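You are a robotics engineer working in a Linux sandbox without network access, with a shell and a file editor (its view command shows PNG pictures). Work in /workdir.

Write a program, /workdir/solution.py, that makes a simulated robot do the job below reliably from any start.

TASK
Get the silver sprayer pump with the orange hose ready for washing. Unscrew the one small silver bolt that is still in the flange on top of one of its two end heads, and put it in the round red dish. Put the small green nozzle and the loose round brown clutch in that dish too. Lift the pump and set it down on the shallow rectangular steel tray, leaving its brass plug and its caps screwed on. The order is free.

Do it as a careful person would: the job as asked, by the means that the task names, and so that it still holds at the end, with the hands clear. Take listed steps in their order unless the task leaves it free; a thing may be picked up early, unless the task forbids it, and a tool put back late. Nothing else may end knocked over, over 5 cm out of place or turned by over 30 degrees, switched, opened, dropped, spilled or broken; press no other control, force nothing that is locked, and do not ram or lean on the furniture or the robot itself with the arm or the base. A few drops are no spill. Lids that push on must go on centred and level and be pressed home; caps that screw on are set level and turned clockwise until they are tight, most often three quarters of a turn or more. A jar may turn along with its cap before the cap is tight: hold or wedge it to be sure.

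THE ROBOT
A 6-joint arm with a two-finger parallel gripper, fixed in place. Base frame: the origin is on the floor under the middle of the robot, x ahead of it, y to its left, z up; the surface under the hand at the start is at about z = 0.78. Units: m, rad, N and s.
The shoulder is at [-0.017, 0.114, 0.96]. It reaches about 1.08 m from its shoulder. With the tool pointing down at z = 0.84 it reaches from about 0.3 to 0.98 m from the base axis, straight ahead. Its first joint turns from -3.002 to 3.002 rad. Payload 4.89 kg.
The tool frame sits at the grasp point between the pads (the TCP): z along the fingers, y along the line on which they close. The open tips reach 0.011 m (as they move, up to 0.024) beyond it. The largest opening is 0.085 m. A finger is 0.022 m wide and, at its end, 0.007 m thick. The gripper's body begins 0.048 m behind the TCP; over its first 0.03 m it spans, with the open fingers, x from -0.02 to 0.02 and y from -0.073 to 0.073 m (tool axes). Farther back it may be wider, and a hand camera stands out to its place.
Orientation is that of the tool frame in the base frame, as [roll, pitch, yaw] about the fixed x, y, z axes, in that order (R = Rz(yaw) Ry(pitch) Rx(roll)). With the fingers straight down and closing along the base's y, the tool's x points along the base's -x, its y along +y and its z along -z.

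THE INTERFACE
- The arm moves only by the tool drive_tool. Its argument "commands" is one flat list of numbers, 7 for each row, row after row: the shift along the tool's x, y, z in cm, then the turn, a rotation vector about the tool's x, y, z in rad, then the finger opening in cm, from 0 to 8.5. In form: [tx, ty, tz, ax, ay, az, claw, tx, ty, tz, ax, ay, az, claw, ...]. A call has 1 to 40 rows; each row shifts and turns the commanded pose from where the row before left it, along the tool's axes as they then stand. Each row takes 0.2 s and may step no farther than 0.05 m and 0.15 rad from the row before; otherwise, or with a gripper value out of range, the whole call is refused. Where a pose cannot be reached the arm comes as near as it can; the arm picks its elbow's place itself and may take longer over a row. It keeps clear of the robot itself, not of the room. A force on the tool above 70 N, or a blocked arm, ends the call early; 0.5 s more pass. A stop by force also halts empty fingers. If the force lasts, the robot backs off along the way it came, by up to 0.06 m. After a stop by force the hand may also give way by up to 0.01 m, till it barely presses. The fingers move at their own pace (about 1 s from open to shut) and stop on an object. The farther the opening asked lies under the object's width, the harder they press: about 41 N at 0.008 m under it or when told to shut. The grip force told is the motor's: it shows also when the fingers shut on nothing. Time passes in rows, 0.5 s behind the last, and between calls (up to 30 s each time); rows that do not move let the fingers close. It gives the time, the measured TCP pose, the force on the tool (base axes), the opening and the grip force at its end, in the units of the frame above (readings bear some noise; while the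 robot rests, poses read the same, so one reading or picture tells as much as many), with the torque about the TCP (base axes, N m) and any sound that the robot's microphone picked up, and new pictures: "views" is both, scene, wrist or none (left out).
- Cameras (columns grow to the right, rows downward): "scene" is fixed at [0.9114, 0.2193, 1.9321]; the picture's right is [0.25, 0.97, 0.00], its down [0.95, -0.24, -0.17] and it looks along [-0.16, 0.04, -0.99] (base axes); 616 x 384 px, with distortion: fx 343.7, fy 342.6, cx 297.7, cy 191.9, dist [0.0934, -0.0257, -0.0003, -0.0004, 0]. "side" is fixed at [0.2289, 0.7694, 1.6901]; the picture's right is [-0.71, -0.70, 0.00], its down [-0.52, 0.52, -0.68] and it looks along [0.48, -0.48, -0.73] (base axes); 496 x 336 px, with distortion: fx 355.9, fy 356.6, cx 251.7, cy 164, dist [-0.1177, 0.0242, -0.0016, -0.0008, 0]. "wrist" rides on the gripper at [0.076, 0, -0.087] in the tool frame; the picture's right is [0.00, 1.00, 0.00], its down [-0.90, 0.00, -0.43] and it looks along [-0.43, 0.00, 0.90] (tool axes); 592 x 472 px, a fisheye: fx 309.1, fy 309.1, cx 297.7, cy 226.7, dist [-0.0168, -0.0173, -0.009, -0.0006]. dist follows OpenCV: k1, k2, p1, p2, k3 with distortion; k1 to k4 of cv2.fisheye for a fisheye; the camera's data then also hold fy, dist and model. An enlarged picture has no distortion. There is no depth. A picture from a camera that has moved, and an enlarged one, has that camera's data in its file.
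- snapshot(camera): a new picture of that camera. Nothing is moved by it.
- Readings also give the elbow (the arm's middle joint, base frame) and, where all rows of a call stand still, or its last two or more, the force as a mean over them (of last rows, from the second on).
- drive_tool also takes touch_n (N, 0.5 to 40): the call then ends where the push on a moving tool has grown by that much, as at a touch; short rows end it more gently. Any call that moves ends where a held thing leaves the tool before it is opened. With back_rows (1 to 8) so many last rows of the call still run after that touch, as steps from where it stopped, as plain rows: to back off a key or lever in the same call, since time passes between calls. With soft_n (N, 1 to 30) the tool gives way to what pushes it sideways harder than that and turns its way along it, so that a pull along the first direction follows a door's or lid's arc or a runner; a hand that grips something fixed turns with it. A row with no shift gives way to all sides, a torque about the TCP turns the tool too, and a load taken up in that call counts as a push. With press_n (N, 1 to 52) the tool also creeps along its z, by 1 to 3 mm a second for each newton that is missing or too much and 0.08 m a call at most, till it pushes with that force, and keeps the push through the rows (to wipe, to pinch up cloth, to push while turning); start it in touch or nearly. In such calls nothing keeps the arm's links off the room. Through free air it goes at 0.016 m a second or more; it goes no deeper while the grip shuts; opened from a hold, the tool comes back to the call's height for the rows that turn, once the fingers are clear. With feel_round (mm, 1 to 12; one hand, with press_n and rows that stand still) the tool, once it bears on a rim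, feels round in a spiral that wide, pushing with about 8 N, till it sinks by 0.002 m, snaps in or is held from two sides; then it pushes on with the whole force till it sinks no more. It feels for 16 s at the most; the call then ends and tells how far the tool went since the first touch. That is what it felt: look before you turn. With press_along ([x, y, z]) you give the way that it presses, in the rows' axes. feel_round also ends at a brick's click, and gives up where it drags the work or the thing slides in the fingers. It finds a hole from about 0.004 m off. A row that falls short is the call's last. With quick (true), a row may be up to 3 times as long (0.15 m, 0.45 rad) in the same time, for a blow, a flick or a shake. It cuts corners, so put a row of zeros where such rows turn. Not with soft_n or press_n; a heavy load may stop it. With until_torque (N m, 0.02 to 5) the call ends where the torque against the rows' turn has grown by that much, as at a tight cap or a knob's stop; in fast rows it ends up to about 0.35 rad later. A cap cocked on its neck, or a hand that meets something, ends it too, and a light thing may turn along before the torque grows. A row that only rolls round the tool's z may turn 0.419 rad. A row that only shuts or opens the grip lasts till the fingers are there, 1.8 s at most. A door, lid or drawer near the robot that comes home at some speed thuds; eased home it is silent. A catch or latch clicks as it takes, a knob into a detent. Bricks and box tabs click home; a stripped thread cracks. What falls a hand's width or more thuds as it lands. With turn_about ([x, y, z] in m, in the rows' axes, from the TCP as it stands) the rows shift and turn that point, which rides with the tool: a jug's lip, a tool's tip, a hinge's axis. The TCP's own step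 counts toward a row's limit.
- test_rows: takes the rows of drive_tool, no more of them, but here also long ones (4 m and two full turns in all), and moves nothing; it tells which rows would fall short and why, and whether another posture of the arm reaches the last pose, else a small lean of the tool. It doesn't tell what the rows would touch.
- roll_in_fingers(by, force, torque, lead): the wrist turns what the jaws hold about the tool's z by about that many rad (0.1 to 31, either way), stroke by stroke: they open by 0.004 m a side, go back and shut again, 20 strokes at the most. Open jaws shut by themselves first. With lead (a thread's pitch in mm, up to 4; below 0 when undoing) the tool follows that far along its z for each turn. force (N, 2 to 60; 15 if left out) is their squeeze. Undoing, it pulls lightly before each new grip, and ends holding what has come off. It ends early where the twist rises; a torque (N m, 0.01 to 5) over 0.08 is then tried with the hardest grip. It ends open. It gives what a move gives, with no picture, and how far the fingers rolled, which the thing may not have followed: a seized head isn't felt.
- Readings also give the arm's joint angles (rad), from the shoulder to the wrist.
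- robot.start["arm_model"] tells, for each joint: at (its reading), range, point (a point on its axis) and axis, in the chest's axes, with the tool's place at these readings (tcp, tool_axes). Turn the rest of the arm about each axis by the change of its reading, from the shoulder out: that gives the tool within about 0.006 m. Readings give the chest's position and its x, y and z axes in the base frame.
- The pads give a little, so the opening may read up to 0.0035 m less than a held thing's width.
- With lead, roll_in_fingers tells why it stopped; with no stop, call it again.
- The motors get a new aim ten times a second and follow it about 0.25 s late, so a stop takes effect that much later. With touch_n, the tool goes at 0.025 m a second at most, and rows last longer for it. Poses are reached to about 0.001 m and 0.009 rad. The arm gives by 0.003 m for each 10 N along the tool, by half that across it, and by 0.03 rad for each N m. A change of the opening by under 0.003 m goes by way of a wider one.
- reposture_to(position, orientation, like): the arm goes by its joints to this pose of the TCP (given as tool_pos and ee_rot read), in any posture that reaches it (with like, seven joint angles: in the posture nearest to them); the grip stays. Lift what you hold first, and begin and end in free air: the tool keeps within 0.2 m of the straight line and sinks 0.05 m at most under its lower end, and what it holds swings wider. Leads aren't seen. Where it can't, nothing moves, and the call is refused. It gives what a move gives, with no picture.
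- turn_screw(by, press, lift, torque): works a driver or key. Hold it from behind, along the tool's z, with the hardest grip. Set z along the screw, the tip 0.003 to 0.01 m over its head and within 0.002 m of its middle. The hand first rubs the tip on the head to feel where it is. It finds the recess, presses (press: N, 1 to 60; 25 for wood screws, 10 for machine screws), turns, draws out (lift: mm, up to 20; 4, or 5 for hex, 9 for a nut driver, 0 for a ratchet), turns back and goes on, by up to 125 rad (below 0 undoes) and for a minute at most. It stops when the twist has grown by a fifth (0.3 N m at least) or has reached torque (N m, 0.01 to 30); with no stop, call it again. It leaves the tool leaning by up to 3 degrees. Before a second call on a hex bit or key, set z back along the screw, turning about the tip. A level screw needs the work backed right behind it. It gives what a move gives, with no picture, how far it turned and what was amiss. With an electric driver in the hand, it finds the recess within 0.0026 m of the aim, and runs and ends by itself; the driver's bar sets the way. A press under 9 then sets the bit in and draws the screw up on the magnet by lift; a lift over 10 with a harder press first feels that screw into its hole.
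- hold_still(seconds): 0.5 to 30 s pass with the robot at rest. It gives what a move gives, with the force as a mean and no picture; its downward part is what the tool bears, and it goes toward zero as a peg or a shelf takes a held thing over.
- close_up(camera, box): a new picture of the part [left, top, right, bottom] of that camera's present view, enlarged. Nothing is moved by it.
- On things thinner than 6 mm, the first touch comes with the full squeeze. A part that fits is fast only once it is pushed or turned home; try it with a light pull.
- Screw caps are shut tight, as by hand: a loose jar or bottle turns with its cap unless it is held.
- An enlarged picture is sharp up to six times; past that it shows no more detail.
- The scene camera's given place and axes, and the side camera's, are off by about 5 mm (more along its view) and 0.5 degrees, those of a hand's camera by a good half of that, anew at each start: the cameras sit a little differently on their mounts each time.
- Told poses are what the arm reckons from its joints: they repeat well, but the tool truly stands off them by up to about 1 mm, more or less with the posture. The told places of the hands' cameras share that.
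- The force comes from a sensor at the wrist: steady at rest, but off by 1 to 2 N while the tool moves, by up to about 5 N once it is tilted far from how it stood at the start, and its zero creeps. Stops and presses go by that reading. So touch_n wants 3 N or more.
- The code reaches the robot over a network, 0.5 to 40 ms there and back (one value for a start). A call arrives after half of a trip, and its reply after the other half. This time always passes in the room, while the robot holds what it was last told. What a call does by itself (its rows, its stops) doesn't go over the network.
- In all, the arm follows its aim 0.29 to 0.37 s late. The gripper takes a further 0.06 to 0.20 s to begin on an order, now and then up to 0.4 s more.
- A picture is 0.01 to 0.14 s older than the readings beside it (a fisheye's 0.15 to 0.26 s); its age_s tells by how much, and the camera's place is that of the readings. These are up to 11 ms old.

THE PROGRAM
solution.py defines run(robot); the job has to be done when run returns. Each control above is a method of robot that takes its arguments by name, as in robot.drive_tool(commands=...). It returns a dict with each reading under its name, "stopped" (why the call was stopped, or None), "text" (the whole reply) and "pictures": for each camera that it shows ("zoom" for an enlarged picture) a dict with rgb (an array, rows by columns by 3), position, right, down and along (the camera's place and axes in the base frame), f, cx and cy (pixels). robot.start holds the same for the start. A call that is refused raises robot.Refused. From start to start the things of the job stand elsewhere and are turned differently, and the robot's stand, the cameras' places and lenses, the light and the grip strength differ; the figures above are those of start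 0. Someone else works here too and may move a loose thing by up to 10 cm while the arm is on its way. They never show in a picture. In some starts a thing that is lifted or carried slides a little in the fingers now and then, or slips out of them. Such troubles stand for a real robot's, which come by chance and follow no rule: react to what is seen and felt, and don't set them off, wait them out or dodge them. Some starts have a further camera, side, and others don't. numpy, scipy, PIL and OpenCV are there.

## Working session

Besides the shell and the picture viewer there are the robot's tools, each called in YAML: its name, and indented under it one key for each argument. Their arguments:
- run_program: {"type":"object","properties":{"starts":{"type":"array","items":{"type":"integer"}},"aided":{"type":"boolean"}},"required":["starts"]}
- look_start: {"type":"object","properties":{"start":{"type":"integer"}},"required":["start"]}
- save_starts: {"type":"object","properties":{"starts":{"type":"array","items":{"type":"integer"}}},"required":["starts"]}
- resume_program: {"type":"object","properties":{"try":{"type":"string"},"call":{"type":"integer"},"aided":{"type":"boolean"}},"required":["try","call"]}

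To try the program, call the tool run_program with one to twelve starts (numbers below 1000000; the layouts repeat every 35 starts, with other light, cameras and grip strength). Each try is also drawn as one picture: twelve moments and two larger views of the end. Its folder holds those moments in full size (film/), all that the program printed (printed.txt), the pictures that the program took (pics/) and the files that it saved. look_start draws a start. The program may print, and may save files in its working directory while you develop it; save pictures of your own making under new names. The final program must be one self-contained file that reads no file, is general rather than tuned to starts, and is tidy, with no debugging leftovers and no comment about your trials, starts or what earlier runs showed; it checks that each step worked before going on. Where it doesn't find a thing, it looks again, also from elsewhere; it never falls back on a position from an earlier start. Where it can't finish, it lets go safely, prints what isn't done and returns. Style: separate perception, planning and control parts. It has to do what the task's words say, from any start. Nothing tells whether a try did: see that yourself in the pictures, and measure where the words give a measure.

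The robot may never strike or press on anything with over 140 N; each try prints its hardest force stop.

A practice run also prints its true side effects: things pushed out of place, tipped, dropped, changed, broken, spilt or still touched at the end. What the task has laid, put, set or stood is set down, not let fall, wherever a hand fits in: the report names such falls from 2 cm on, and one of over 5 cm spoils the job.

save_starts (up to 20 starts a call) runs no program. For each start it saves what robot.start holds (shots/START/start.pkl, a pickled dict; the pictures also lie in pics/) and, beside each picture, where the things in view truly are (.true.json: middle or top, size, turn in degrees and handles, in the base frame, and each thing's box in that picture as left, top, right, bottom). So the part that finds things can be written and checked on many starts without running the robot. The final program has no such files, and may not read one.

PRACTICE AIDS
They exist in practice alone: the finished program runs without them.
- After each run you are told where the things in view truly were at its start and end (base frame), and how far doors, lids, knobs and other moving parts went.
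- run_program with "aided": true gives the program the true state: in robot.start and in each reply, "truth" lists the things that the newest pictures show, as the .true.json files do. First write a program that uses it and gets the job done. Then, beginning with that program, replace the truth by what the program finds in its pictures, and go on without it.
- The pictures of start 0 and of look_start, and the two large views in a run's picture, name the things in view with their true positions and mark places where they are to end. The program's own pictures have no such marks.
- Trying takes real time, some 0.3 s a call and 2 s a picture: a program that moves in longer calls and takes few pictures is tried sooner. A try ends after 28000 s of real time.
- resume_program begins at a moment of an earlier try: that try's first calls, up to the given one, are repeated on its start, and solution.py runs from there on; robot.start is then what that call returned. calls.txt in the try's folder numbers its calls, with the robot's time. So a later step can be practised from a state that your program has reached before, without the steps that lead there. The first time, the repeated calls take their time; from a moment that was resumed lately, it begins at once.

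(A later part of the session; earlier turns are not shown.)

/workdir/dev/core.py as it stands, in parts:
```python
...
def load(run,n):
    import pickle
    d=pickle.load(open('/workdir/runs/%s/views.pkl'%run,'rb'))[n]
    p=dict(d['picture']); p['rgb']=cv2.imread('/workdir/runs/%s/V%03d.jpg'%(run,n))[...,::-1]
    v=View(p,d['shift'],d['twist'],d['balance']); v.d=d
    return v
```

```bash
cd /workdir && cat src/p2_scout.py
```

```text
class Scout:
    """Takes pictures, finds things in them and remembers where it saw them last."""

    def __init__(self, robot, arm):
        self.robot, self.arm = robot, arm
        self.balance = View(robot.start["pictures"]["wrist"]).balance
        self.bench = Plan(View(robot.start["pictures"]["scene"]), at_height((0.7, 0.2), BENCH), 160, 4 * MM)
        self.mount = np.zeros(6)
        self.known = {}
        self.album = []

    def hand_view(self, picture):
        return View(picture, self.arm.axes @ self.mount[:3], self.arm.axes @ self.mount[3:], self.balance)

    def look(self):
        return self.hand_view(self.robot.snapshot(camera="wrist")["pictures"]["wrist"])

    def enlarge(self, view, point, radius):
        """The surroundings of a point in the present view, enlarged if that is worth while."""
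        half, size = max(49, radius / view.grain(point)), np.array(view.rgb.shape[1::-1])
        if half > 0.35 * size.min():
            return view
        middle = np.clip(view.project(point), half, size - half)
        corners = [int(value) for value in (*(middle - half), *(middle + half))]
        return self.hand_view(self.robot.close_up(camera="wrist", box=corners)["pictures"]["zoom"])

    def measure(self, view, shape, guess, reach=8 * MM, swing=0.3):
        """The exact place of a thing that should be close to a guess."""
        radius = shape.radius - apart(shape.middle, (0, 0)) + reach + 10 * MM
        return locate_in_depth(self.enlarge(view, guess.point(shape.middle), radius), shape, guess, reach, swing)

    def inspect(self, shape, guess, turn):
        """Looks from above for a thing that may have been moved a little way from a guess."""
        for _ in range(3):
            self.arm.travel(viewpoint(guess.point(shape.middle), turn))
            view = self.look()
            place = locate(view, shape, guess, SHOVE)
            if apart(place.pos, guess.pos) < 0.05 or place.score < 0.6 * shape.sure:
                break
            guess = place
        return view, self.measure(view, shape, place)

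    def guesses(self, shape):
        """Places to look at, each with the turn of the hand to look from."""
        if shape.name in self.known:
            yield from ((self.known[shape.name], turn) for turn in ALL_ROUND)
        for pose in SURVEY:
            overview = View(self.robot.snapshot(camera="scene")["pictures"]["scene"])
            yield from ((guess, 0.0) for guess in candidates(overview, shape)[:1])
            self.arm.travel(pose)
            yield from ((guess, 0.0) for guess in candidates(self.look(), shape))

    def find(self, shape):
        """A view of a thing from above, and its place."""
        for guess, turn in self.guesses(shape):
            view, place = self.inspect(shape, guess.at(BENCH), turn)
            if place.score >= shape.sure:
                self.known[shape.name] = place
                return view, place
        raise Trouble(f"the {shape.name} is nowhere to be seen")

    def memorise(self, start, end):
        """Takes pictures along a way, against which anything that falls there will show up."""
        self.album = []
        for part, turn in ((0, 0.0), (0.5, 0.0), (1, 0.0), (1, 2.3), (0.5, 2.3), (0, 2.3)):
            spot = at_height(start + part * (end - start), BENCH)
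            self.arm.travel(viewpoint(spot, turn), WIDEST)
            self.album.append((spot, turn, self.look()))

    def fresh_lumps(self, shape, elsewhere):
        """Where a small thing was last seen, then what is new since those pictures, away from some spheres."""
        last = self.known[shape.name]
        if last.score >= shape.sure:
            yield last
        for spot, turn, before in sorted(self.album, key=lambda entry: apart(entry[0], last.pos) + 0.03 * entry[1]):
            self.arm.travel(viewpoint(spot, turn), WIDEST)
            view = self.look()
            lumps = [self.measure(view, shape, Place(guess), 5 * MM) for guess in newcomers(before, view, spot)[:4]
                     if apart(guess, last.pos) < 0.25
                     and all(view.passes(guess, centre) > radius for centre, radius in elsewhere)]
            yield from (lump for lump in lumps if lump.score >= shape.sure)

    def find_fallen(self, shape, elsewhere):
        """A view from above of a small thing that has fallen, and its place."""
        for guess in self.fresh_lumps(shape, elsewhere):
            self.arm.travel(viewpoint(guess.pos), WIDEST)
            view = self.look()
            place = self.measure(view, shape, guess)
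            if place.score >= shape.sure:
                self.known[shape.name] = place
                return view, place
        raise Trouble(f"the {shape.name} is nowhere to be seen")

    def look_all_round(self, point):
        views = []
        for turn in ALL_ROUND:
            self.arm.travel(viewpoint(point, turn), WIDEST)
            views.append(self.look())
        return views

    def spanner_on_edge(self):
        """A view and the place of a fallen spanner if it stands on its edge, or else nothing."""
        last = self.known[SPANNER.name]
        views = self.look_all_round(last.pos)
        edge, flat = (locate(views, shape, last, SHOVE) for shape in (SPANNER_EDGE, SPANNER))
        return (views[0], edge) if edge.score > max(flat.score, SPANNER_EDGE.sure) else None

    def size_up_pump(self):
        """Views of the pump from three sides, and its place and tilt."""
        pump = self.find(TILTED_PUMP)[1]
        views = self.look_all_round(pump.point(PUMP.middle * (1, 1, 0.5)))
        pump = fit_in_space(views, PUMP, pump, 20 * MM, 0.3, 2 * MM)
        if pump.score < TILTED_PUMP.sure:
            del self.known[PUMP.name]
            raise Trouble("the views of the pump do not agree")
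        self.known[PUMP.name] = pump
        return views, pump

    def sight_port(self, view, pump, port):
        close = self.enlarge(view, pump.point(port) + PORT_HEIGHT * UP, 35 * MM)
        seen = locate_in_depth(close, PORT, Place(pump.point(port)), 10 * MM)
        if seen.score < PORT.sure:
            raise Trouble("a port of the pump is not where it was expected")
        return self.arm.axes, close, seen, port

    def study_flanges(self):
        """The pump's place and that of its bolt, whose x points away from the port beside it and
        whose score is below zero if all four holes look empty.
        Seeing that port from opposite sides also tells how the camera sits on its mount."""
        pump = self.find(PUMP)[1].at(BENCH)
        self.arm.travel(viewpoint(pump.pos + PORT_HEIGHT * UP, pump.angle - bearing(pump.pos - SHOULDER)))
        view = self.look()
        sightings, holes = [self.sight_port(view, pump, port) for port in PORTS], []
        for _, close, seen, port in sightings:
            for side in (1, -1):
                hole = Place(seen.pos + side * HOLE_SPACING * heading(pump.angle))
                filled = locate(close, HEX_HEAD, hole, 4 * MM).score - locate(close, EMPTY_HOLE, hole, 2 * MM).score
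                holes.append((filled, side, port))
        filled, side, port = max(holes, key=lambda hole: hole[0])
        for turn in (np.pi / 2, -np.pi / 2):
            spot = at_height(pump.point(port), BENCH + 0.16)
            self.arm.travel(Pose(spot, natural(pump.angle + turn, spot)), WIDEST)
            sightings.append(self.sight_port(self.look(), pump, port))
        self.mount, pump = fit_mount(sightings, pump, self.mount)
        self.known[PUMP.name] = pump
        bolt = Place(pump.point(port + (side * HOLE_SPACING, 0, 0)), pump.angle + np.arccos(side), score=filled)
        return pump, replace(bolt, angle=natural(bolt.angle, bolt.pos))

    def flats(self, bolt):
        """The direction in which one flat of the bolt's head faces, as seen from here."""
        return self.measure(self.look(), HEX_HEAD, bolt, 2 * MM, np.pi).angle

    def look_at_flats(self, bolt):
        self.arm.travel(Pose(bolt.pos + 0.15 * UP, natural(bolt.angle - np.pi / 2, bolt.pos)), 0.05)
        return self.flats(bolt)
```

```bash
cd /workdir && cat src/p4_control.py
```

```text
# ======================================================================================
# Control
# ======================================================================================

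ROW_TIME = 0.2
HOVER = 0.06
FAST, STEADY, SLOW, GENTLE, CREEP = 0.18, 0.09, 0.025, 0.01, 0.004


class Arm:
    """Drives the tool along straight lines and keeps track of the commanded pose."""

    def __init__(self, robot):
        self.robot = robot
        self.reading = robot.start
        self.opening = min(self.width, WIDEST)
        self.take_stock()

    def take_stock(self):
        self.aim, self.aim_axes = self.pose, self.axes

    @property
    def axes(self):
        return Rotation.from_euler("xyz", self.reading["ee_rot"]).as_matrix()

    @property
    def pose(self):
        """The measured pose. The last joint tells which way round the yaw has been reached."""
        joints = self.reading["joint angles"]
        return Pose(np.array(self.reading["tool_pos"]), *angles_of(self.axes @ POINTING_DOWN, joints[0] - joints[-1]))

    @property
    def width(self):
        return self.reading["grip_width"]

    @property
    def force(self):
        return np.array(self.reading["wrist_force"])

    def drive(self, path, **options):
        """Runs through (pose, opening) pairs, one a row. Returns whether a touch ended it."""
        pivot = options.get("turn_about", (0, 0, 0))
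        for first in range(0, len(path), 40):
            commands = []
            for pose, self.opening in path[first:first + 40]:
                back = self.aim_axes.T
                commands += [*(100 * back @ (pose.point(pivot) - self.aim.point(pivot))),
                             *Rotation.from_matrix(back @ pose.rotation).as_rotvec(), 100 * self.opening]
                self.aim, self.aim_axes = pose, pose.rotation
            try:
                self.reading = self.robot.drive_tool(commands=[round(float(c), 7) for c in commands], **options)
            except self.robot.Refused as refusal:
                self.take_stock()
                raise Trouble(f"a move was refused ({refusal})")
            stopped = self.reading["stopped"]
            if not stopped and "press_n" not in options and np.linalg.norm(self.pose.pos - self.aim.pos) > 0.02:
                stopped = "it fell short"
            if stopped or "press_n" in options:
                self.take_stock()
            if stopped and "left the tool" in stopped:
                raise Slipped
            if stopped and "touch_n" in options and "blocked" not in stopped:
                return True
            if stopped:
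                raise Trouble(f"the arm was held up ({stopped})")
        return False

    def move(self, *poses, speed=FAST, spin=0.55, opening=None, settle=0, **options):
        """Goes straight from pose to pose, then rests for some rows. Returns whether a touch ended it."""
        opening = self.opening if opening is None else opening
        path, start = [], self.aim
        for end in map(pulled_in, poses):
            time = max(np.linalg.norm(end.pos - start.pos) / speed,
                       np.linalg.norm([end.yaw - start.yaw, end.lean - start.lean, end.roll - start.roll]) / spin)
            rows = int(np.ceil(time / ROW_TIME - 1e-6))
            path += [(pulled_in(start.toward(end, (row + 1) / rows)), opening) for row in range(rows)]
            start = end
        return self.drive(path + [(start, opening)] * (settle or not path), **options)

    def settle_on(self, pose, within=0.4 * MM):
        """Takes out what is left between the measured pose and this one."""
        pose = pulled_in(pose)
        for _ in range(2):
            twist = Rotation.from_matrix(self.axes.T @ pose.rotation).magnitude()
            if np.linalg.norm(self.pose.pos - pose.pos) > within or twist > 0.012:
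                self.take_stock()
                self.move(pose, speed=SLOW, settle=1)

    def travel(self, pose, opening=None):
        """Goes up, across above everything, and down to a pose."""
        height = max(TRAVEL, min(self.aim.pos[2], pose.pos[2]))
        over = [self.aim.at(max(height, self.aim.pos[2])), pose.at(max(height, pose.pos[2]))]
        near = apart(self.aim.pos, pose.pos) < 0.015 and abs(self.aim.yaw - pose.yaw) < 0.2
        self.move(*([] if near else over), pose, opening=opening, settle=2)
        self.settle_on(pose, within=1.5 * MM)

    def feel(self, pose, force=3.5, speed=GENTLE):
        """Moves toward a pose and stops at a touch. Returns whether there was one."""
        return self.move(pose, speed=speed, touch_n=force)

    def grip(self, opening):
        self.drive([(self.aim, opening)] * 3)


class Hand:
    """Takes things, carries them and lets them go, checking its grip as it does."""

    def __init__(self, arm, scout):
        self.arm, self.scout = arm, scout
        self.part = None
        self.failed_grips = []

    def obstacles(self, part):
        pump = self.scout.known.get(PUMP.name)
        return pump_columns(pump) if pump and part is not WHOLE_PUMP else NOTHING

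    def take(self, part, view, place):
        """Grips a thing as low down as the fingers go. Returns where it lay."""
        arm, name = self.arm, part.shape.name
        dish = self.scout.known.get(DISH.name)
        columns = np.vstack([self.obstacles(part), dish_column(dish) if dish else NOTHING])
        grasp = plan_grasp(part, place, view, columns, self.failed_grips)
        self.failed_grips.append(grasp)
        arm.travel(grasp.moved(HOVER * UP), part.opening)
        seen = self.scout.measure(self.scout.look(), part.shape, place)
        if seen.score < (1 - part.hidden) * part.shape.sure:
            raise Trouble(f"the {name} is no longer where it was")
        if part.raised:
            seen = place
        closing = (fingertip(part.width) - fingertip(part.opening)) * np.cos(grasp.lean)
        ground = with_room(place.carrying(grasp, seen, np.pi), part.opening, columns).moved(-closing * UP)
        arm.move(ground.moved(HOVER * UP), speed=SLOW)
        if not arm.feel(ground.moved(6 * MM * UP), speed=SLOW):
            arm.feel(ground.moved(-4 * MM * UP), speed=1.5 * CREEP)
        if arm.pose.pos[2] > ground.pos[2] + part.leeway:
            if part.small and len(self.failed_grips) > 1:
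                self.drag(name, *plan_drag(part, place, view, columns))
            raise Trouble(f"the fingers met something beside the {name}")
        arm.move(ground.at(arm.pose.pos[2] + closing + 0.3 * MM), speed=GENTLE, settle=1)
        self.close_on(part)
        return seen

    def take_pump(self, view, pump):
        """Grips the crank case square on, in the corner between the gear case and the cylinders, where
        the fingers get deepest and nearest to the centre of weight. Returns where the pump stood."""
        arm, level = self.arm, Place(pump.pos, pump.angle)
        grasp = plan_grasp(WHOLE_PUMP, level, view, NOTHING)
        arm.travel(level.carrying(grasp.moved(HOVER * UP), pump), WIDEST)
        seen = fit_in_space([self.scout.look()], PUMP, pump, 2 * MM, 0.015, 0.8 * MM)
        if seen.score < TILTED_PUMP.sure:
            raise Trouble("the pump is no longer where it was")
        grasp, (ahead, _, up) = level.carrying(grasp, seen), seen.rotation.T
        arm.move(grasp.moved(HOVER * up), speed=SLOW)
        if arm.feel(grasp.moved(6 * MM * up), force=6, speed=SLOW):
            raise Trouble("the fingers do not get round the pump")
        arm.feel(arm.aim.moved(-10 * MM * ahead), force=3, speed=CREEP)
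        arm.move(arm.aim.moved(0.5 * MM * ahead), settle=1)
        arm.feel(arm.aim.moved(-14 * MM * up), speed=1.5 * CREEP)
        arm.move(arm.aim.moved(2.6 * MM * up), settle=1)
        self.close_on(WHOLE_PUMP)
        return seen

    def topple(self, part, view, place):
        """Pushes a thing that stands on its edge over with the shut fingers."""
        beside = plan_grasp(part, place, view, self.obstacles(part))
        self.arm.travel(beside.moved(HOVER * UP), 0.0)
        if not self.arm.feel(beside, speed=SLOW):
            self.arm.feel(beside.moved(-1.1 * place.own(beside.pos)[1] * place.rotation[:, 1]), speed=SLOW)

    def drag(self, name, onto, shift):
        """Draws a small thing that lies too close to others into the open, under the shut fingertips."""
        arm = self.arm
        arm.move(arm.aim.moved(0.03 * UP), speed=STEADY)
        arm.travel(onto.moved(0.03 * UP), 0.0)
        if arm.feel(onto):
            arm.move(arm.aim.moved(shift), speed=GENTLE, press_n=3)
        self.scout.known[name] = Place(arm.pose.pos).at(BENCH)

    def close_on(self, part):
        self.arm.grip(0.0)
        if not part.fits(self.arm.width):
            raise Trouble(f"the fingers have missed the {part.shape.name}")
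        self.part, self.failed_grips = part, []
        self.relax()

    def relax(self):
        """Eases the grip on a small thing, which would be flung if it slipped from a hard squeeze."""
        self.check()
        if self.part.gently:
            self.arm.grip(self.arm.width - 2 * MM)

    @property
    def holding(self):
        return self.part and self.part.fits(self.arm.width) and self.arm.reading["finger_force"] > 1.0

    def check(self):
        if not self.holding:
            raise Slipped

    def carry(self, *poses, speed=STEADY):
        self.arm.move(*poses, speed=speed, settle=2)
        self.check()

    def ease(self, pose, speed=GENTLE):
        """Carries toward a pose and stops at a touch. Returns whether there was one."""
        touched = self.arm.feel(pose, 3 + self.part.weight / 2, speed)
        self.check()
        return touched

    def steer(self, *poses):
        """Carries something so heavy that it would shove aside whatever it met. A single jolt
        may come from the load itself, so only a repeated stop counts."""
        for pose in poses:
            for _ in range(3):
                stopped = self.arm.move(pose, speed=SLOW, spin=0.25, touch_n=10)
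                self.check()
                if not stopped:
                    break
            else:
                raise Trouble(f"the {self.part.shape.name} has met something on its way")
        self.carry()

    def carry_to_dish(self, end, dish, hang):
        start = self.arm.aim
        route = plan_route(start, end, dish, self.part, hang, self.obstacles(self.part), self.scout.bench)
        self.carry(start.at(max(route[0].pos[2], start.pos[2])), *route)

    def release(self):
        """Opens the fingers just enough, notes where the thing is, and draws them out."""
        arm = self.arm
        if self.part:
            self.scout.known[self.part.shape.name] = Place(arm.pose.point((0, 0, 0.02))).at(BENCH)
        self.part = None
        arm.grip(min(max(arm.width + 8 * MM, arm.opening), WIDEST))
        arm.move(arm.aim.moved(0.03 * UP), speed=SLOW)

    def let_go(self):
        """Sets down whatever is still held, and goes up."""
        arm = self.arm
        with suppress(Trouble):
            if self.holding:
                self.ease(arm.aim.at(BENCH), SLOW)
        with suppress(Trouble):
            self.release()
        with suppress(Trouble):
            arm.move(arm.aim.at(max(TRAVEL, arm.aim.pos[2])))
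```

```bash
cd /workdir && cat src/p3_planning.py; cat src/p1_geometry.py
```

```text
# ======================================================================================
# Planning
# ======================================================================================

CAMERA = np.array([0.076, 0.0, -0.087])
WIDEST = 0.085
FINGER_HALF_WIDTH = 11 * MM
TRAVEL = BENCH + 0.22         # at this height the empty hand passes over everything on the bench
OVER_PUMP = BENCH + 0.105     # at this height the underside of a load passes over the pump,
OVER_RIMS = BENCH + 0.043     # at this one over the dish, the tray and loose tools,
OVER_SCREWS = BENCH + 0.0175  # and at this one over what lies flat
SHOVE = 0.13                  # a thing is sought this far round the place where it was

# Turns of the hand that show a thing from all sides, and poses that between them show the whole bench.
ALL_ROUND = (0.0, 2.3, -2.3)
SURVEY = [Pose(np.array([x, y, BENCH + 0.34]), yaw, lean) for x, y, yaw, lean in (
    (0.6, 0.3, 0.0, 0.1), (0.85, 0.1, 0.0, 0.25), (0.55, -0.1, -0.3, 0.1),
    (0.72, 0.5, 0.6, 0.25), (0.42, 0.5, 0.9, 0.0), (0.42, 0.15, 0.0, 0.0))]


@dataclass(frozen=True)
class Part:
    """How a thing is taken. A grip is the hand's yaw to it, the spot in the thing's own axes round
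    which the fingers close, and a cost. The fingertips come down on something at the height of floor,
    or up to leeway above that. From just above the grip, a share of the thing may be hidden.
    Laid in the dish, it changes at least a patch of the dish's picture. Held is the range of openings
    that show it to be in the fingers. The place of one that may be raised is taken from above only."""
    shape: Shape
    grips: list
    opening: float
    width: float
    held: tuple
    radius: float
    patch: float = 0.0
    floor: float = 0.0
    leeway: float = 8 * MM
    hidden: float = 0.3
    weight: float = 0.0
    lean: float = 0.0
    gently: bool = False
    small: bool = False
    raised: bool = False

    def fits(self, width):
        return self.held[0] <= width <= self.held[1]


def all_round(skew, *offsets):
    """Grips from every side; skew is what a radian away from square across the thing costs."""
    return [(turn, ahead * heading(turn), skew * abs(wrap(turn, np.pi)) + abs(ahead / (5.5 * MM)) ** 3)
            for turn in np.radians(range(0, 360, 10)) for ahead in (0.0, *offsets, *np.negative(offsets))]


def on_rim(part):
    """How a small part is taken off the dish's rim: along the rim, so that the fingers cannot pinch that."""
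    grips = [(turn, (inward, 0, 0), abs(turn) + 50 * inward) for turn in (-0.3, 0, 0.3) for inward in (0, 6 * MM)]
    return replace(part, grips=grips, hidden=1.0, small=False, raised=True)


LOOSE_CLUTCH = Part(CLUTCH, all_round(0.3), opening=0.066, width=0.05, held=(0.04, 0.056),
                    radius=26 * MM, patch=1200 * MM ** 2)
LOOSE_NOZZLE = Part(NOZZLE, all_round(1.5, 4 * MM, 7 * MM, 10 * MM), opening=0.026, width=0.009, held=(0.004, 0.021),
                    radius=9 * MM, patch=60 * MM ** 2, gently=True, small=True)
LOOSE_BOLT = Part(FALLEN_BOLT, all_round(0.0, 4 * MM, 7 * MM, 10 * MM), opening=0.028, width=0.01, held=(0.003, 0.02),
                  radius=9 * MM, patch=12 * MM ** 2, gently=True, small=True, raised=True)
LOOSE_SPANNER = Part(SPANNER, [(np.pi, (-0.058 + 0.01 * step, 0, 0), 0.3 * step) for step in range(3)],
                     opening=0.024, width=0.008, held=(0.005, 0.011), radius=11 * MM, hidden=0.5, gently=True)
RING = np.array([-129, 0, 4]) * MM
SPANNER_RING = replace(LOOSE_SPANNER, grips=[(np.pi, RING + (5 * MM, 0, 0), 0.0)],
                       opening=0.032, width=0.018, held=(0.013, 0.021), lean=-0.35, gently=False)
UPRIGHT_SPANNER = Part(SPANNER_EDGE, [(turn, (along, side, 0), 10 * abs(along)) for turn in (0, np.pi)
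                                      for along in (-0.03, 0, 0.03) for side in (-0.02, 0.02)],
                       opening=0.0, width=0.0, held=(0, 0), radius=11 * MM, floor=9 * MM)
EMPTY_TRAY = Part(TRAY_RIM, [(turn, (0, side, 0), 0.0) for turn in (0, np.pi) for side in (-0.064, 0.064)],
                  opening=0.03, width=0.004, held=(-0.001, 0.012), radius=0.115, floor=2 * MM)
WHOLE_PUMP = Part(PUMP, [(0.0, (-0.023, 0, 0), 0.0), (np.pi, (-0.023, 0, 0), 3.0)],
                  opening=WIDEST, width=0.079, held=(0.074, 0.082), radius=0.15, floor=63 * MM, weight=22.0)

# Upright columns that enclose the pump: x, y, radius, height.
PUMP_COLUMNS = MM * np.array([
    (0, 0, 55, 91), (-57, 20, 28, 85), (-57, -38, 28, 85), (-105, 25, 26, 90), (-105, -25, 26, 90),
    (0, 70, 30, 80), (0, -70, 30, 80), (0, 122, 32, 85), (0, -122, 32, 85), (-40, 88, 18, 65),
    (-40, -88, 18, 65), (-45, -114, 12, 48), (-70, -100, 12, 48), (-97, -82, 15, 52)])
NOTHING = np.zeros((0, 4))


def pump_columns(pump):
    columns = PUMP_COLUMNS.copy()
    columns[:, :2] = pump.point(columns[:, :3] * (1, 1, 0))[:, :2]
    columns[:, 3] += pump.pos[2]
    return columns


def dish_column(dish):
    return np.array([[*dish.pos[:2], 81 * MM, BENCH + DISH_RIM]])


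def clearance(points, columns):
    """The smallest gap between points and columns, sideways or above."""
    sideways = apart(points[:, None], columns) - columns[:, 2]
    return np.maximum(sideways, points[:, None, 2] - columns[:, 3]).min(initial=1.0)


def fingertip(opening):
    """How far the fingertips reach beyond the grasp point."""
    return np.interp(opening, MM * np.array([15, 30, 40, 50, 60, 70, 85]),
                     MM * np.array([24.4, 23.5, 22.5, 20.9, 18.7, 16.1, 10.8]))


def hand_points(pose, opening):
    """Points on the underside of the fingers, their links, the gripper's body and the camera."""
    half, tip = opening / 2, fingertip(opening)
    corners = [(11 * MM, half, tip), (11 * MM, half + 8 * MM, tip), (14 * MM, half + 16 * MM, tip - 0.035),
               (20 * MM, max(half + 0.031, 0.05), -0.045), (38 * MM, 0.045, -0.078), (38 * MM, 0.0, -0.078)]
    points = [(x * sx, y * sy, z) for x, y, z in corners for sx in (-1, 0, 1) for sy in (-1, 1)]
    points += [CAMERA + (x, y, 0.015) for x in (-0.02, 0.02) for y in (-0.025, 0, 0.025)]
    return pose.point(points)


def natural(yaw, point):
    """The same yaw, counted so that the last joint stays within its range at this point."""
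    middle = bearing(point - SHOULDER) - 0.2
    return middle + wrap(yaw - middle)


def forearm_end(pose):
    """Where the forearm meets the wrist."""
    along = pose.rotation[:, 2]
    wrist = pose.pos - 0.242 * along
    left = heading(bearing(wrist - SHOULDER) + np.arccos(0.134 / max(apart(wrist, SHOULDER), 0.134)))
    inward = np.cross(left, along)
    return wrist + 0.1 * inward / np.linalg.norm(inward) - 0.134 * left


def stretch(pose):
    """How far the upper arm and forearm must span together, as a share of what they safely can."""
    return np.linalg.norm(forearm_end(pose) - SHOULDER) / 0.81


def forearm_risk(pose, target):
    """From 0 to 1: how far the forearm both sinks to the height of the tall things on the
    bench and strays from the open line between the robot and its target."""
    end = forearm_end(pose)
    astray = abs((end - target) @ heading(bearing(target - SHOULDER) + np.pi / 2))
    return ramp(end[2], BENCH + 0.255, BENCH + 0.235) * ramp(astray, 0.045, 0.085)


def reachable(pose):
    return (stretch(pose) <= 1 and apart(pose.pos, SHOULDER) > 0.27
            and abs(pose.yaw - bearing(pose.pos - SHOULDER) + 0.2) < 2.9)


def pulled_in(pose):
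    """The pose, brought toward the robot as far as the arm's length demands."""
    while stretch(pose) > 1.003:
        pose = pose.moved(-2 * MM * heading(bearing(pose.pos - SHOULDER)))
    return pose


def leans(point, yaw, most):
    """Growing leans that carry the fingers away from the robot."""
    return np.copysign(np.arange(0, most, 0.025), np.cos(yaw - bearing(point - SHOULDER)))


def viewpoint(point, turn=0.0):
    """A pose from which the hand's camera sees a point from above, clear of the fingers."""
    yaw = natural(bearing(point - SHOULDER) + turn, point)
    for lean in leans(point, yaw, 0.6):
        eye = Pose(np.zeros(3), yaw, lean).point(CAMERA)
        ahead = np.tan(lean + 0.2) * (TRAVEL + eye[2] - point[2])
        pose = Pose(at_height(point - eye - ahead * heading(yaw), TRAVEL), yaw, lean)
        if stretch(pose) <= 1:
            break
    return pose


def reach_for(spot, yaw, width, tips, least=0.0, most=0.7):
    """The most upright pose with the fingertips round a spot and their lowest corner at a height."""
    depth, yaw = fingertip(width), natural(yaw, spot)
    for lean in least + leans(spot, yaw, most - abs(least)):
        pose = Pose.placing((0, 0, depth - 3 * MM), spot, yaw, lean)
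        pose = pose.at(tips + depth * np.cos(lean) + FINGER_HALF_WIDTH * abs(np.sin(lean)))
        if reachable(pose) and reachable(pose.moved(0.04 * UP)):
            return pose
    return None


def likeness(pose, other):
    """From 0 to 1: how nearly two grips put the fingers in the same places."""
    return ramp(apart(pose.pos, other.pos), 40 * MM, 0) * ramp(abs(wrap(pose.yaw - other.yaw, np.pi)), 0.9, 0.2)


def plan_grasp(part, place, view, columns, failed=()):
    """The grip whose fingers land on the plainest ground, with the hand clear of tall things,
    and which is unlike those that have failed."""
    ground = Plan(view, place.pos, 130, 1 * MM)
    landing = [(x, side * y, 0) for x in np.linspace(-0.013, 0.013, 9) for side in (-1, 1)
               for y in np.linspace(part.width / 2 + 5 * MM, part.opening / 2 + 10 * MM, 6)]
    choices = []
    for turn, own, cost in part.grips:
        spot = place.point(own)
        pose = reach_for(spot, place.angle + turn, part.width, place.pos[2] + part.floor, part.lean)
        gap = clearance(hand_points(pose, part.opening), columns) if pose else -1
        if gap > 0:
            cost += 6 * ground.share("clutter", spot + turned(landing, pose.yaw)) + 3 * ramp(gap, 15 * MM, 0)
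            cost += sum(likeness(pose, other) for other in failed)
            cost += 2 * abs(pose.lean) + 8 * forearm_risk(pose, spot) + 0.1 * abs(pose.yaw - bearing(spot))
            choices.append((cost, pose))
    if not choices:
        raise Trouble(f"the hand cannot get at the {part.shape.name}")
    return min(choices, key=lambda choice: choice[0])[1]


def with_room(grasp, opening, columns):
    """A grip, shifted and turned by as little as keeps the hand a few millimetres off the things beside it."""
    def cost(pose):
        change = apart(pose.pos, grasp.pos) + 5 * MM * abs(pose.yaw - grasp.yaw)
        return change - 2 * min(clearance(hand_points(pose, opening), columns), 3 * MM)

    shifts = [far * MM * heading(way) for far in range(5) for way in np.radians(range(0, 360, 30))]
    return min((replace(grasp.moved(shift), yaw=grasp.yaw + turn) for shift in shifts for turn in (0, -0.2, 0.2)),
               key=cost)


def plan_release(part, dish, floor, columns):
    """Where to let a part go in the dish: on bare floor if there is any, with the fingertips
    just above the screws that lie there. The forearm runs to the right of the hand, so a hand
    that has to lean does so toward the right, which keeps the forearm in line with the dish."""
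    radial, room = bearing(dish.pos - SHOULDER), 56 * MM - part.radius
    grid = np.array([(x, y, 0) for x in np.linspace(-1, 1, 15) for y in np.linspace(-1, 1, 15) if x * x + y * y <= 1])
    choices = []
    for spot in dish.pos + room * grid:
        cover = 1 - floor.share("red", spot + (part.radius + 3 * MM) * grid) if floor else 0
        crowding = ramp(clearance(at_height(spot, BENCH)[None], columns) - part.radius, 6 * MM, -part.radius)
        for turn in (-0.7, -0.35):
            pose = reach_for(spot, radial + turn, part.width, OVER_SCREWS, most=0.58)
            if pose:
                squeeze = ramp(clearance(hand_points(pose, part.width + 0.01), columns), 4 * MM, -4 * MM)
                strain = 2 * max(0.0, pose.lean - 0.2) + 8 * forearm_risk(pose, dish.pos)
                choices.append((cover + 3 * crowding + squeeze + strain + 0.2 * apart(spot, dish.pos) / room, pose))
    if not choices:
        raise Trouble("the dish is out of reach")
    return min(choices, key=lambda choice: choice[0])[1]


def plan_way(start, dish, bench):
    """A bend and a gate beside the dish, by which the way to it runs over the most open ground.
    The gate is on the robot's side, where the hand can pick up what may fall there."""
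    def cost(way):
        going = sum(apart(first, last) * (0.1 + bench.share("near clutter", np.linspace(first, last, 20)))
                    for first, last in pairwise([start, *way, dish.pos]))
        return going + 0.1 * ramp(apart(way[1], SHOULDER), 0.87, 0.97)

    gates = [dish.pos - 0.11 * heading(bearing(dish.pos - SHOULDER) + turn) for turn in np.linspace(-1, 1, 9)]
    return min(((start + ahead * (gate - start) + aside * turned(gate - start, np.pi / 2), gate) for gate in gates
                for ahead in (0.4, 0.6, 0.8) for aside in np.linspace(-0.3, 0.3, 11)), key=cost)


def plan_route(start, end, dish, part, hang, columns, bench):
    """Poses that carry a part to a pose over the dish, as low as the things in the way allow."""
    bend, gate = (Pose.placing((0, 0, hang), point, end.yaw, share * end.lean)
                  for point, share in zip(plan_way(start.point((0, 0, hang)), dish, bench), (0.5, 1)))
    poses = [first.toward(last, share).at(OVER_SCREWS + hang) for first, last in pairwise((start, bend, gate, end))
             for share in np.linspace(0, 1, int(apart(first.pos, last.pos) / 0.03) + 2)]

    def height(pose):
        load = pose.point([(part.radius * x, part.radius * y, hang) for x, y in ((1, 0), (-1, 0), (0, 1), (0, -1))])
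        if clearance(np.vstack([hand_points(pose, part.width), load]), columns) < 15 * MM:
            return OVER_PUMP + hang
        crowded = bench.share("near clutter", load) > 0.2 or apart(load, dish.pos).min() < 0.09
        return end.pos[2] if crowded else pose.pos[2]

    return [pose.at(z) for pose, z in zip(poses, maximum_filter1d([height(pose) for pose in poses], 3))]


def plan_drag(part, place, view, columns):
    """A pose of the shut fingers on a small thing, and the shift that takes it to the plainest ground."""
    ground = Plan(view, place.pos, 60, 1 * MM)
    lane = [(x, y, 0) for x in np.linspace(0.01, 0.05, 9) for y in np.linspace(-0.015, 0.015, 7)]
    way = min(np.radians(range(0, 360, 15)), key=lambda way: ground.share("clutter", place.pos + turned(lane, way)))
    fingertips = replace(part, grips=[(0, (0, 0, 0), 0.0), (np.pi, (0, 0, 0), 0.0)], opening=0.0, width=0.0)
    return plan_grasp(fingertips, replace(place, angle=way), view, columns), 22 * MM * heading(way)


def drawing_out(spanner, grasp, columns):
    """The shortest shift along itself that gets the spanner out from under whatever overhangs it."""
    body, hand = spanner.point([(x, 0, 0) for x in np.linspace(-0.14, 0, 15)]), hand_points(grasp, 10 * MM)
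    shifts = [np.zeros(3)]
    for way in (heading(spanner.angle), -heading(spanner.angle)):
        shifts += takewhile(lambda shift: clearance(hand + shift, columns) > 0, np.outer(np.arange(1, 12) / 100, way))
    return min(shifts, key=lambda shift: np.linalg.norm(shift) - 20 * min(clearance(body + shift, columns), 20 * MM))


def passing_height(start, end, radius, columns):
    """How high the underside of a load must be on the straight way between two points."""
    way = np.linspace(at_height(start, BENCH), at_height(end, BENCH), 30)
    return OVER_RIMS if clearance(way, columns) > radius else OVER_PUMP


def plan_turning_over(ring, site):
    """Poses that stand the spanner on its jaw and then lay it over, backward along a site's x.
    Dragged a little, the jaw stays behind, and the ring (given in tool axes) swivels between the pads."""
    length, yaw, angles = 138 * MM, natural(site.angle, site.pos), [0.0, 0.0, *np.linspace(0.05, 1.5, 12)]
    drags = [0.0, 15 * MM, *(30 * MM + 10 * MM * angle for angle in angles[2:])]
    spots = [(-drag - length * np.sin(angle), 0, length * np.cos(angle) + RING[2] * np.sin(angle))
             for drag, angle in zip(drags, angles)]
    return [Pose.placing(ring, site.point(spot), yaw, 1.35 * ramp(angle, 1.45, 0.45))
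            for spot, angle in zip(spots, angles)]


# The bolt's head sits a little off the middle of the pads, to keep them clear of the port.
PIVOT = np.array([3 * MM, 0.0, 0.0])
PITCH, BOLT_LENGTH, OFF_THE_HEAD = 1 * MM, 13 * MM, 16 * MM
SIXTH = np.pi / 3


def on_bolt(bolt, turn, height):
    return Pose.placing(PIVOT, at_height(bolt.pos, height), bolt.angle + turn)


def square_on(bolt, flats, least):
    """The first turn of the hand, from the least one on, that lays the pads on two flats."""
    return least + (flats - SIXTH / 2 - bolt.angle - least) % SIXTH


def stroke(bolt, height, before, start, end):
    """Rows that open the fingers, go back from one turn to the start, and twist the head to the end."""
    def swing(first, last, opening):
        turns = np.linspace(first, last, int(np.ceil(abs(last - first) / 0.27)) + 1)
        return [(on_bolt(bolt, turn, height), opening) for turn in (*turns, last, last)]

    return swing(before, start, OFF_THE_HEAD) + swing(start, end, 0.0)


def spanner_line(pump, bolt, flats, sweep):
    """The direction in which to push the spanner's jaw onto the head, so that the handle sweeps
    beyond the pump's end, rather on the side away from the port."""
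    outward = heading(pump.angle + np.pi / 2) * np.sign(pump.own(bolt.pos)[1]) + 0.27 * heading(bolt.angle)
    middle = bearing(-outward) - sweep / 2
    return middle + wrap(flats + np.pi / 2 - middle, SIXTH)


TRAY_FLOOR = BENCH + 1 * MM
PUMP_LIFTED = BENCH + 42 * MM
PUMP_OFFSET = 37 * MM  # the pump fits between the tray's ends within about 3 mm of this


def plan_setting(pump, tray, outer, offset):
    """Where the pump stands in the tray: its feet lengthwise on the floor, its heads over the sides,
    its origin ahead of the tray's by an offset, and its outer point (in its own axes) away from the robot."""
    angle = max((tray.angle, tray.angle + np.pi), key=lambda angle: turned(outer, angle) @ (tray.pos - SHOULDER))
    return Place(at_height(tray.pos, TRAY_FLOOR) + offset * heading(angle), pump.angle + wrap(angle - pump.angle))


def propped_up(pump):
    """Whether the pump rests on something higher than the tray's floor."""
    return pump.tilt > 0.06 or pump.pos[2] > TRAY_FLOOR + 3 * MM


def stands_in_tray(pump, goal):
    """This close to its goal, the pump can be level and low only with all its feet inside the rim."""
    return not propped_up(pump) and apart(pump.pos, goal.pos) < 0.038 and abs(pump.angle - goal.angle) < 0.35


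def plan_approach(start, goal):
    """Places at which the pump is lifted, drawn out lengthwise from among its neighbours, and
    beside its goal, where the hand's camera sees the tray past it."""
    lifted = Place(at_height(start.pos, PUMP_LIFTED), start.angle)
    sides = [Place(goal.point((0.03, side * 0.17, 0)), goal.angle).at(PUMP_LIFTED) for side in (1, -1)]
    beside = max(sides, key=lambda place: apart(place.pos, SHOULDER))
    drawn = Place(lifted.point((0, np.clip(lifted.own(beside.pos)[1], -0.08, 0.08), 0)), start.angle)
    return [lifted, drawn, beside]


def out_of_place(place, home, period=2 * np.pi):
    return apart(place.pos, home.pos) > 0.03 or abs(wrap(place.angle - home.angle, period)) > 0.25
"""Get the sprayer pump ready for washing.

The loose clutch and the green nozzle go into the red dish, and the pump is set down in the steel tray.
There the bolt is unscrewed from its flange and put in the dish too. A bolt that is too tight for the
fingers is first loosened with the 10 mm spanner, which is then laid back where it was found.

The file has five parts: geometry, perception, planning, control and the job itself.
Units are m, rad, N and s, in the base frame.
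"""
from contextlib import suppress
from dataclasses import astuple, dataclass, replace
from functools import cached_property, lru_cache
from itertools import pairwise, takewhile

import cv2
import numpy as np
from scipy.ndimage import gaussian_filter1d, maximum_filter1d, median_filter
from scipy.optimize import differential_evolution, least_squares
from scipy.spatial.transform import Rotation

MM = 0.001
BENCH = 0.78
SHOULDER = np.array([0.06, 0.0, 0.96])  # on the axis of the arm's first joint
UP = np.array([0.0, 0.0, 1.0])


class Trouble(Exception):
    """A step did not go as planned."""


class Slipped(Trouble):
    """The hand has lost its load."""


# ======================================================================================
# Geometry
# ======================================================================================

def heading(angle):
    """The level unit vector at this angle from the base's x axis."""
    return np.array([np.cos(angle), np.sin(angle), 0.0])


def bearing(vector):
    return float(np.arctan2(vector[1], vector[0]))


def wrap(angle, period=2 * np.pi):
    return (angle + period / 2) % period - period / 2


def apart(a, b):
    """The level distance between points."""
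    return np.linalg.norm(np.asarray(a)[..., :2] - np.asarray(b)[..., :2], axis=-1)


def at_height(point, z):
    return np.array([point[0], point[1], z])


def turned(points, angle):
    return np.asarray(points, float) @ Rotation.from_euler("z", angle).as_matrix().T


def attitude(yaw, lean, roll):
    return Rotation.from_euler("ZYX", np.transpose([yaw, -lean, roll])).as_matrix()


def angles_of(matrix, near):
    """The yaw, lean and roll of an attitude, with the yaw counted close to a given one."""
    yaw, pitch, roll = Rotation.from_matrix(matrix).as_euler("ZYX")
    return near + wrap(yaw - near), -pitch, roll


POINTING_DOWN = np.diag([-1.0, 1.0, -1.0])


@dataclass(frozen=True)
class Pose:
    """A pose of the tool. At yaw 0 the camera is on the robot's side and the fingers close
    along y; a positive lean tips the fingers away from the camera's side."""
    pos: np.ndarray
    yaw: float = 0.0
    lean: float = 0.0
    roll: float = 0.0

    @property
    def rotation(self):
        return attitude(self.yaw, self.lean, self.roll) @ POINTING_DOWN

    def point(self, in_tool):
        return self.pos + np.asarray(in_tool, float) @ self.rotation.T

    def moved(self, shift):
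        return replace(self, pos=self.pos + shift)

    def at(self, z):
        return replace(self, pos=at_height(self.pos, z))

    def toward(self, other, part):
        return Pose(*(mine + part * (theirs - mine) for mine, theirs in zip(astuple(self), astuple(other))))

    @staticmethod
    def placing(in_tool, point, yaw, lean=0.0):
        """The pose that brings a point riding with the tool to a point in the room."""
        return Pose(point - Pose(np.zeros(3), yaw, lean).point(in_tool), yaw, lean)


@dataclass(frozen=True)
class Place:
    """Where a thing is: its origin, its turn about the vertical, any tilt, and how well it matched."""
    pos: np.ndarray
    angle: float = 0.0
    lean: float = 0.0
    roll: float = 0.0
    score: float = 0.0

    @property
    def rotation(self):
        return attitude(self.angle, self.lean, self.roll)

    @property
    def tilt(self):
        return np.hypot(self.lean, self.roll)

    def point(self, own):
        return self.pos + np.asarray(own, float) @ self.rotation.T

    def own(self, point):
        return (np.asarray(point) - self.pos) @ self.rotation

    def at(self, z):
        return replace(self, pos=at_height(self.pos, z))

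    def carrying(self, pose, other, period=2 * np.pi):
        """Where a pose that rides with the thing comes to when the thing is at another place."""
        other = replace(other, angle=self.angle + wrap(other.angle - self.angle, period))
        axes = other.rotation @ self.rotation.T @ pose.rotation
        angles = angles_of(axes @ POINTING_DOWN, pose.yaw + other.angle - self.angle)
        return Pose(other.point(self.own(pose.pos)), *angles)

    def carried(self, start, end):
        """Where the thing comes to when the hand takes it from one pose to another."""
        turn = end.rotation @ start.rotation.T
        angles = angles_of(turn @ self.rotation, self.angle + end.yaw - start.yaw)
        return Place(end.pos + turn @ (self.pos - start.pos), *angles)
```

```bash
cd /workdir && cat runs/063_start156/printed.txt; ls runs/063_start156 | head; cat dev/core.py | head -30; python3 - <<'E'
import pickle
r=pickle.load(open('/workdir/dev/jaws.pkl','rb'))
for x in sorted(r)[:10]: print(x)
E
```

```text
While trying to put the clutch in the dish: the clutch has slipped out of the fingers.
While trying to put the clutch in the dish: the clutch has slipped out of the fingers.
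While trying to put the clutch in the dish: the clutch has slipped out of the fingers.
While trying to set the pump in the tray: the pump has slipped out of the fingers.
While trying to unscrew the bolt and put it in the dish: the spanner's jaw is not seen in the hand.
While trying to unscrew the bolt and put it in the dish: the spanner's jaw is not seen in the hand.
While trying to unscrew the bolt and put it in the dish: the spanner's jaw is not seen in the hand.
While trying to unscrew the bolt and put it in the dish: the 10 mm spanner has slipped out of the fingers.
While trying to unscrew the bolt and put it in the dish: the spanner's jaw is not seen in the hand.
While trying to unscrew the bolt and put it in the dish: the spanner's jaw is not seen in the hand.
While trying to unscrew the bolt and put it in the dish: the spanner's jaw is not seen in the hand.
While trying to unscrew the bolt and put it in the dish: the spanner's jaw is not seen in the hand.
While trying to unscrew the bolt and put it in the dish: the spanner's jaw is not seen in the hand.
While trying to unscrew the bolt and put it in the dish: the spanner's jaw is not seen in the hand.
While trying to unscrew the bolt and put it in the dish: the 10 mm spanner has slipped out of the fingers.
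While trying to unscrew the bolt and put it in the dish: the spanner's jaw is not seen in the hand.
Not done: unscrew the bolt and put it in the dish.
calls.txt
film
film.png
pics
printed.txt
solution.py
exec(open('/workdir/src/p1_geometry.py').read())
exec(open('/workdir/dev/dump.py').read())
exec(open('/workdir/src/p2_perception.py').read())
exec(open('/workdir/src/p2_shapes.py').read())
def grid(view,place,z,rx,ry,res,step=10):
    xs=np.arange(rx[0],rx[1],res);ys=np.arange(ry[1],ry[0],-res)
    X,Y=np.meshgrid(xs,ys); P=place.point(np.stack([X*MM,Y*MM,0*X],-1).reshape(-1,3)); P[:,2]=z
    uv=view.project(P).reshape(*X.shape,2).astype(np.float32)
    im=cv2.remap(view.rgb[...,::-1].copy(),uv,None,cv2.INTER_CUBIC)
    if step:
        o=im.copy()
        for g in np.arange(np.ceil(rx[0]/step),rx[1]/step):
            x=int(round((g*step-rx[0])/res)); cv2.line(o,(x,0),(x,len(ys)),(0,255,255) if g%5==0 else (255,200,0),1); cv2.putText(im,'%d'%round(g*step),(x-10,26),0,0.35,(0,255,255),1)
        for g in np.arange(np.ceil(ry[0]/step),ry[1]/step):
            y=int(round((ry[1]-g*step)/res)); cv2.line(o,(0,y),(len(xs),y),(0,255,255) if g%5==0 else (255,200,0),1); cv2.putText(im,'%d'%round(g*step),(0,y+4),0,0.35,(0,255,255),1)
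        im=cv2.addWeighted(im,0.78,o,0.22,0)
    return im
def overlay(view,shape,place,scale=1,im=None):
    im=cv2.resize(view.rgb[...,::-1],None,fx=scale,fy=scale,interpolation=cv2.INTER_CUBIC) if im is None else im
    for s in shape.strokes:
        P=at_height(place.pos,0)+turned(s.points,place.angle); P[:,2]+=place.pos[2]
        for u in (view.project(P)+0.5)*scale-0.5: cv2.circle(im,(int(round(u[0]*8)),int(round(u[1]*8))),8,(0,255,0) if s.layer=='edge' else (255,0,255) if s.weight>0 else (255,128,0),-1,cv2.LINE_AA,3)
    return im
def C(pic,n): return np.array(pic['truth'][n]['centre'])
def pump_true(d):
    dy=round((C(d['hover'],'sprayer pump')[1]-0.525)/0.05)*0.05
    return Place(np.array([0.805,0.5305+dy,BENCH]),0.14)
def calibrated():
    X=pickle.load(open('/workdir/dev/cal.pkl','rb')); D=data(); out={}
    for (s,d),q in zip(D.items(),X):
(0.19, '063_start156', [-7.8, -0.3], 0, '/workdir/runs/063_start156/pics/326_zoom.json')
(0.19, '063_start156', [-7.1, -0.2], 0, '/workdir/runs/063_start156/pics/471_zoom.json')
(0.23, '063_start156', [-6.8, 0.1], 0, '/workdir/runs/063_start156/pics/399_zoom.json')
(0.47, '054_start108', [-9.0, -1.0], -6, '/workdir/runs/054_start108/pics/206_zoom.json')
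(0.47, '054_start109', [-6.4, 0.2], -6, '/workdir/runs/054_start109/pics/239_zoom.json')
(0.47, '063_start157', [-9.0, -0.4], 0, '/workdir/runs/063_start157/pics/294_zoom.json')
(0.48, '055_start118', [-8.5, -0.1], -6, '/workdir/runs/055_start118/pics/269_zoom.json')
(0.48, '055_start125', [-7.1, -0.9], -6, '/workdir/runs/055_start125/pics/311_zoom.json')
(0.5, '053_start91/', [-7.0, -0.9], -3, '/workdir/runs/053_start91/pics/345_zoom.json')
(0.5, '054_start110', [-6.4, 0.2], 0, '/workdir/runs/054_start110/pics/257_zoom.json')
```

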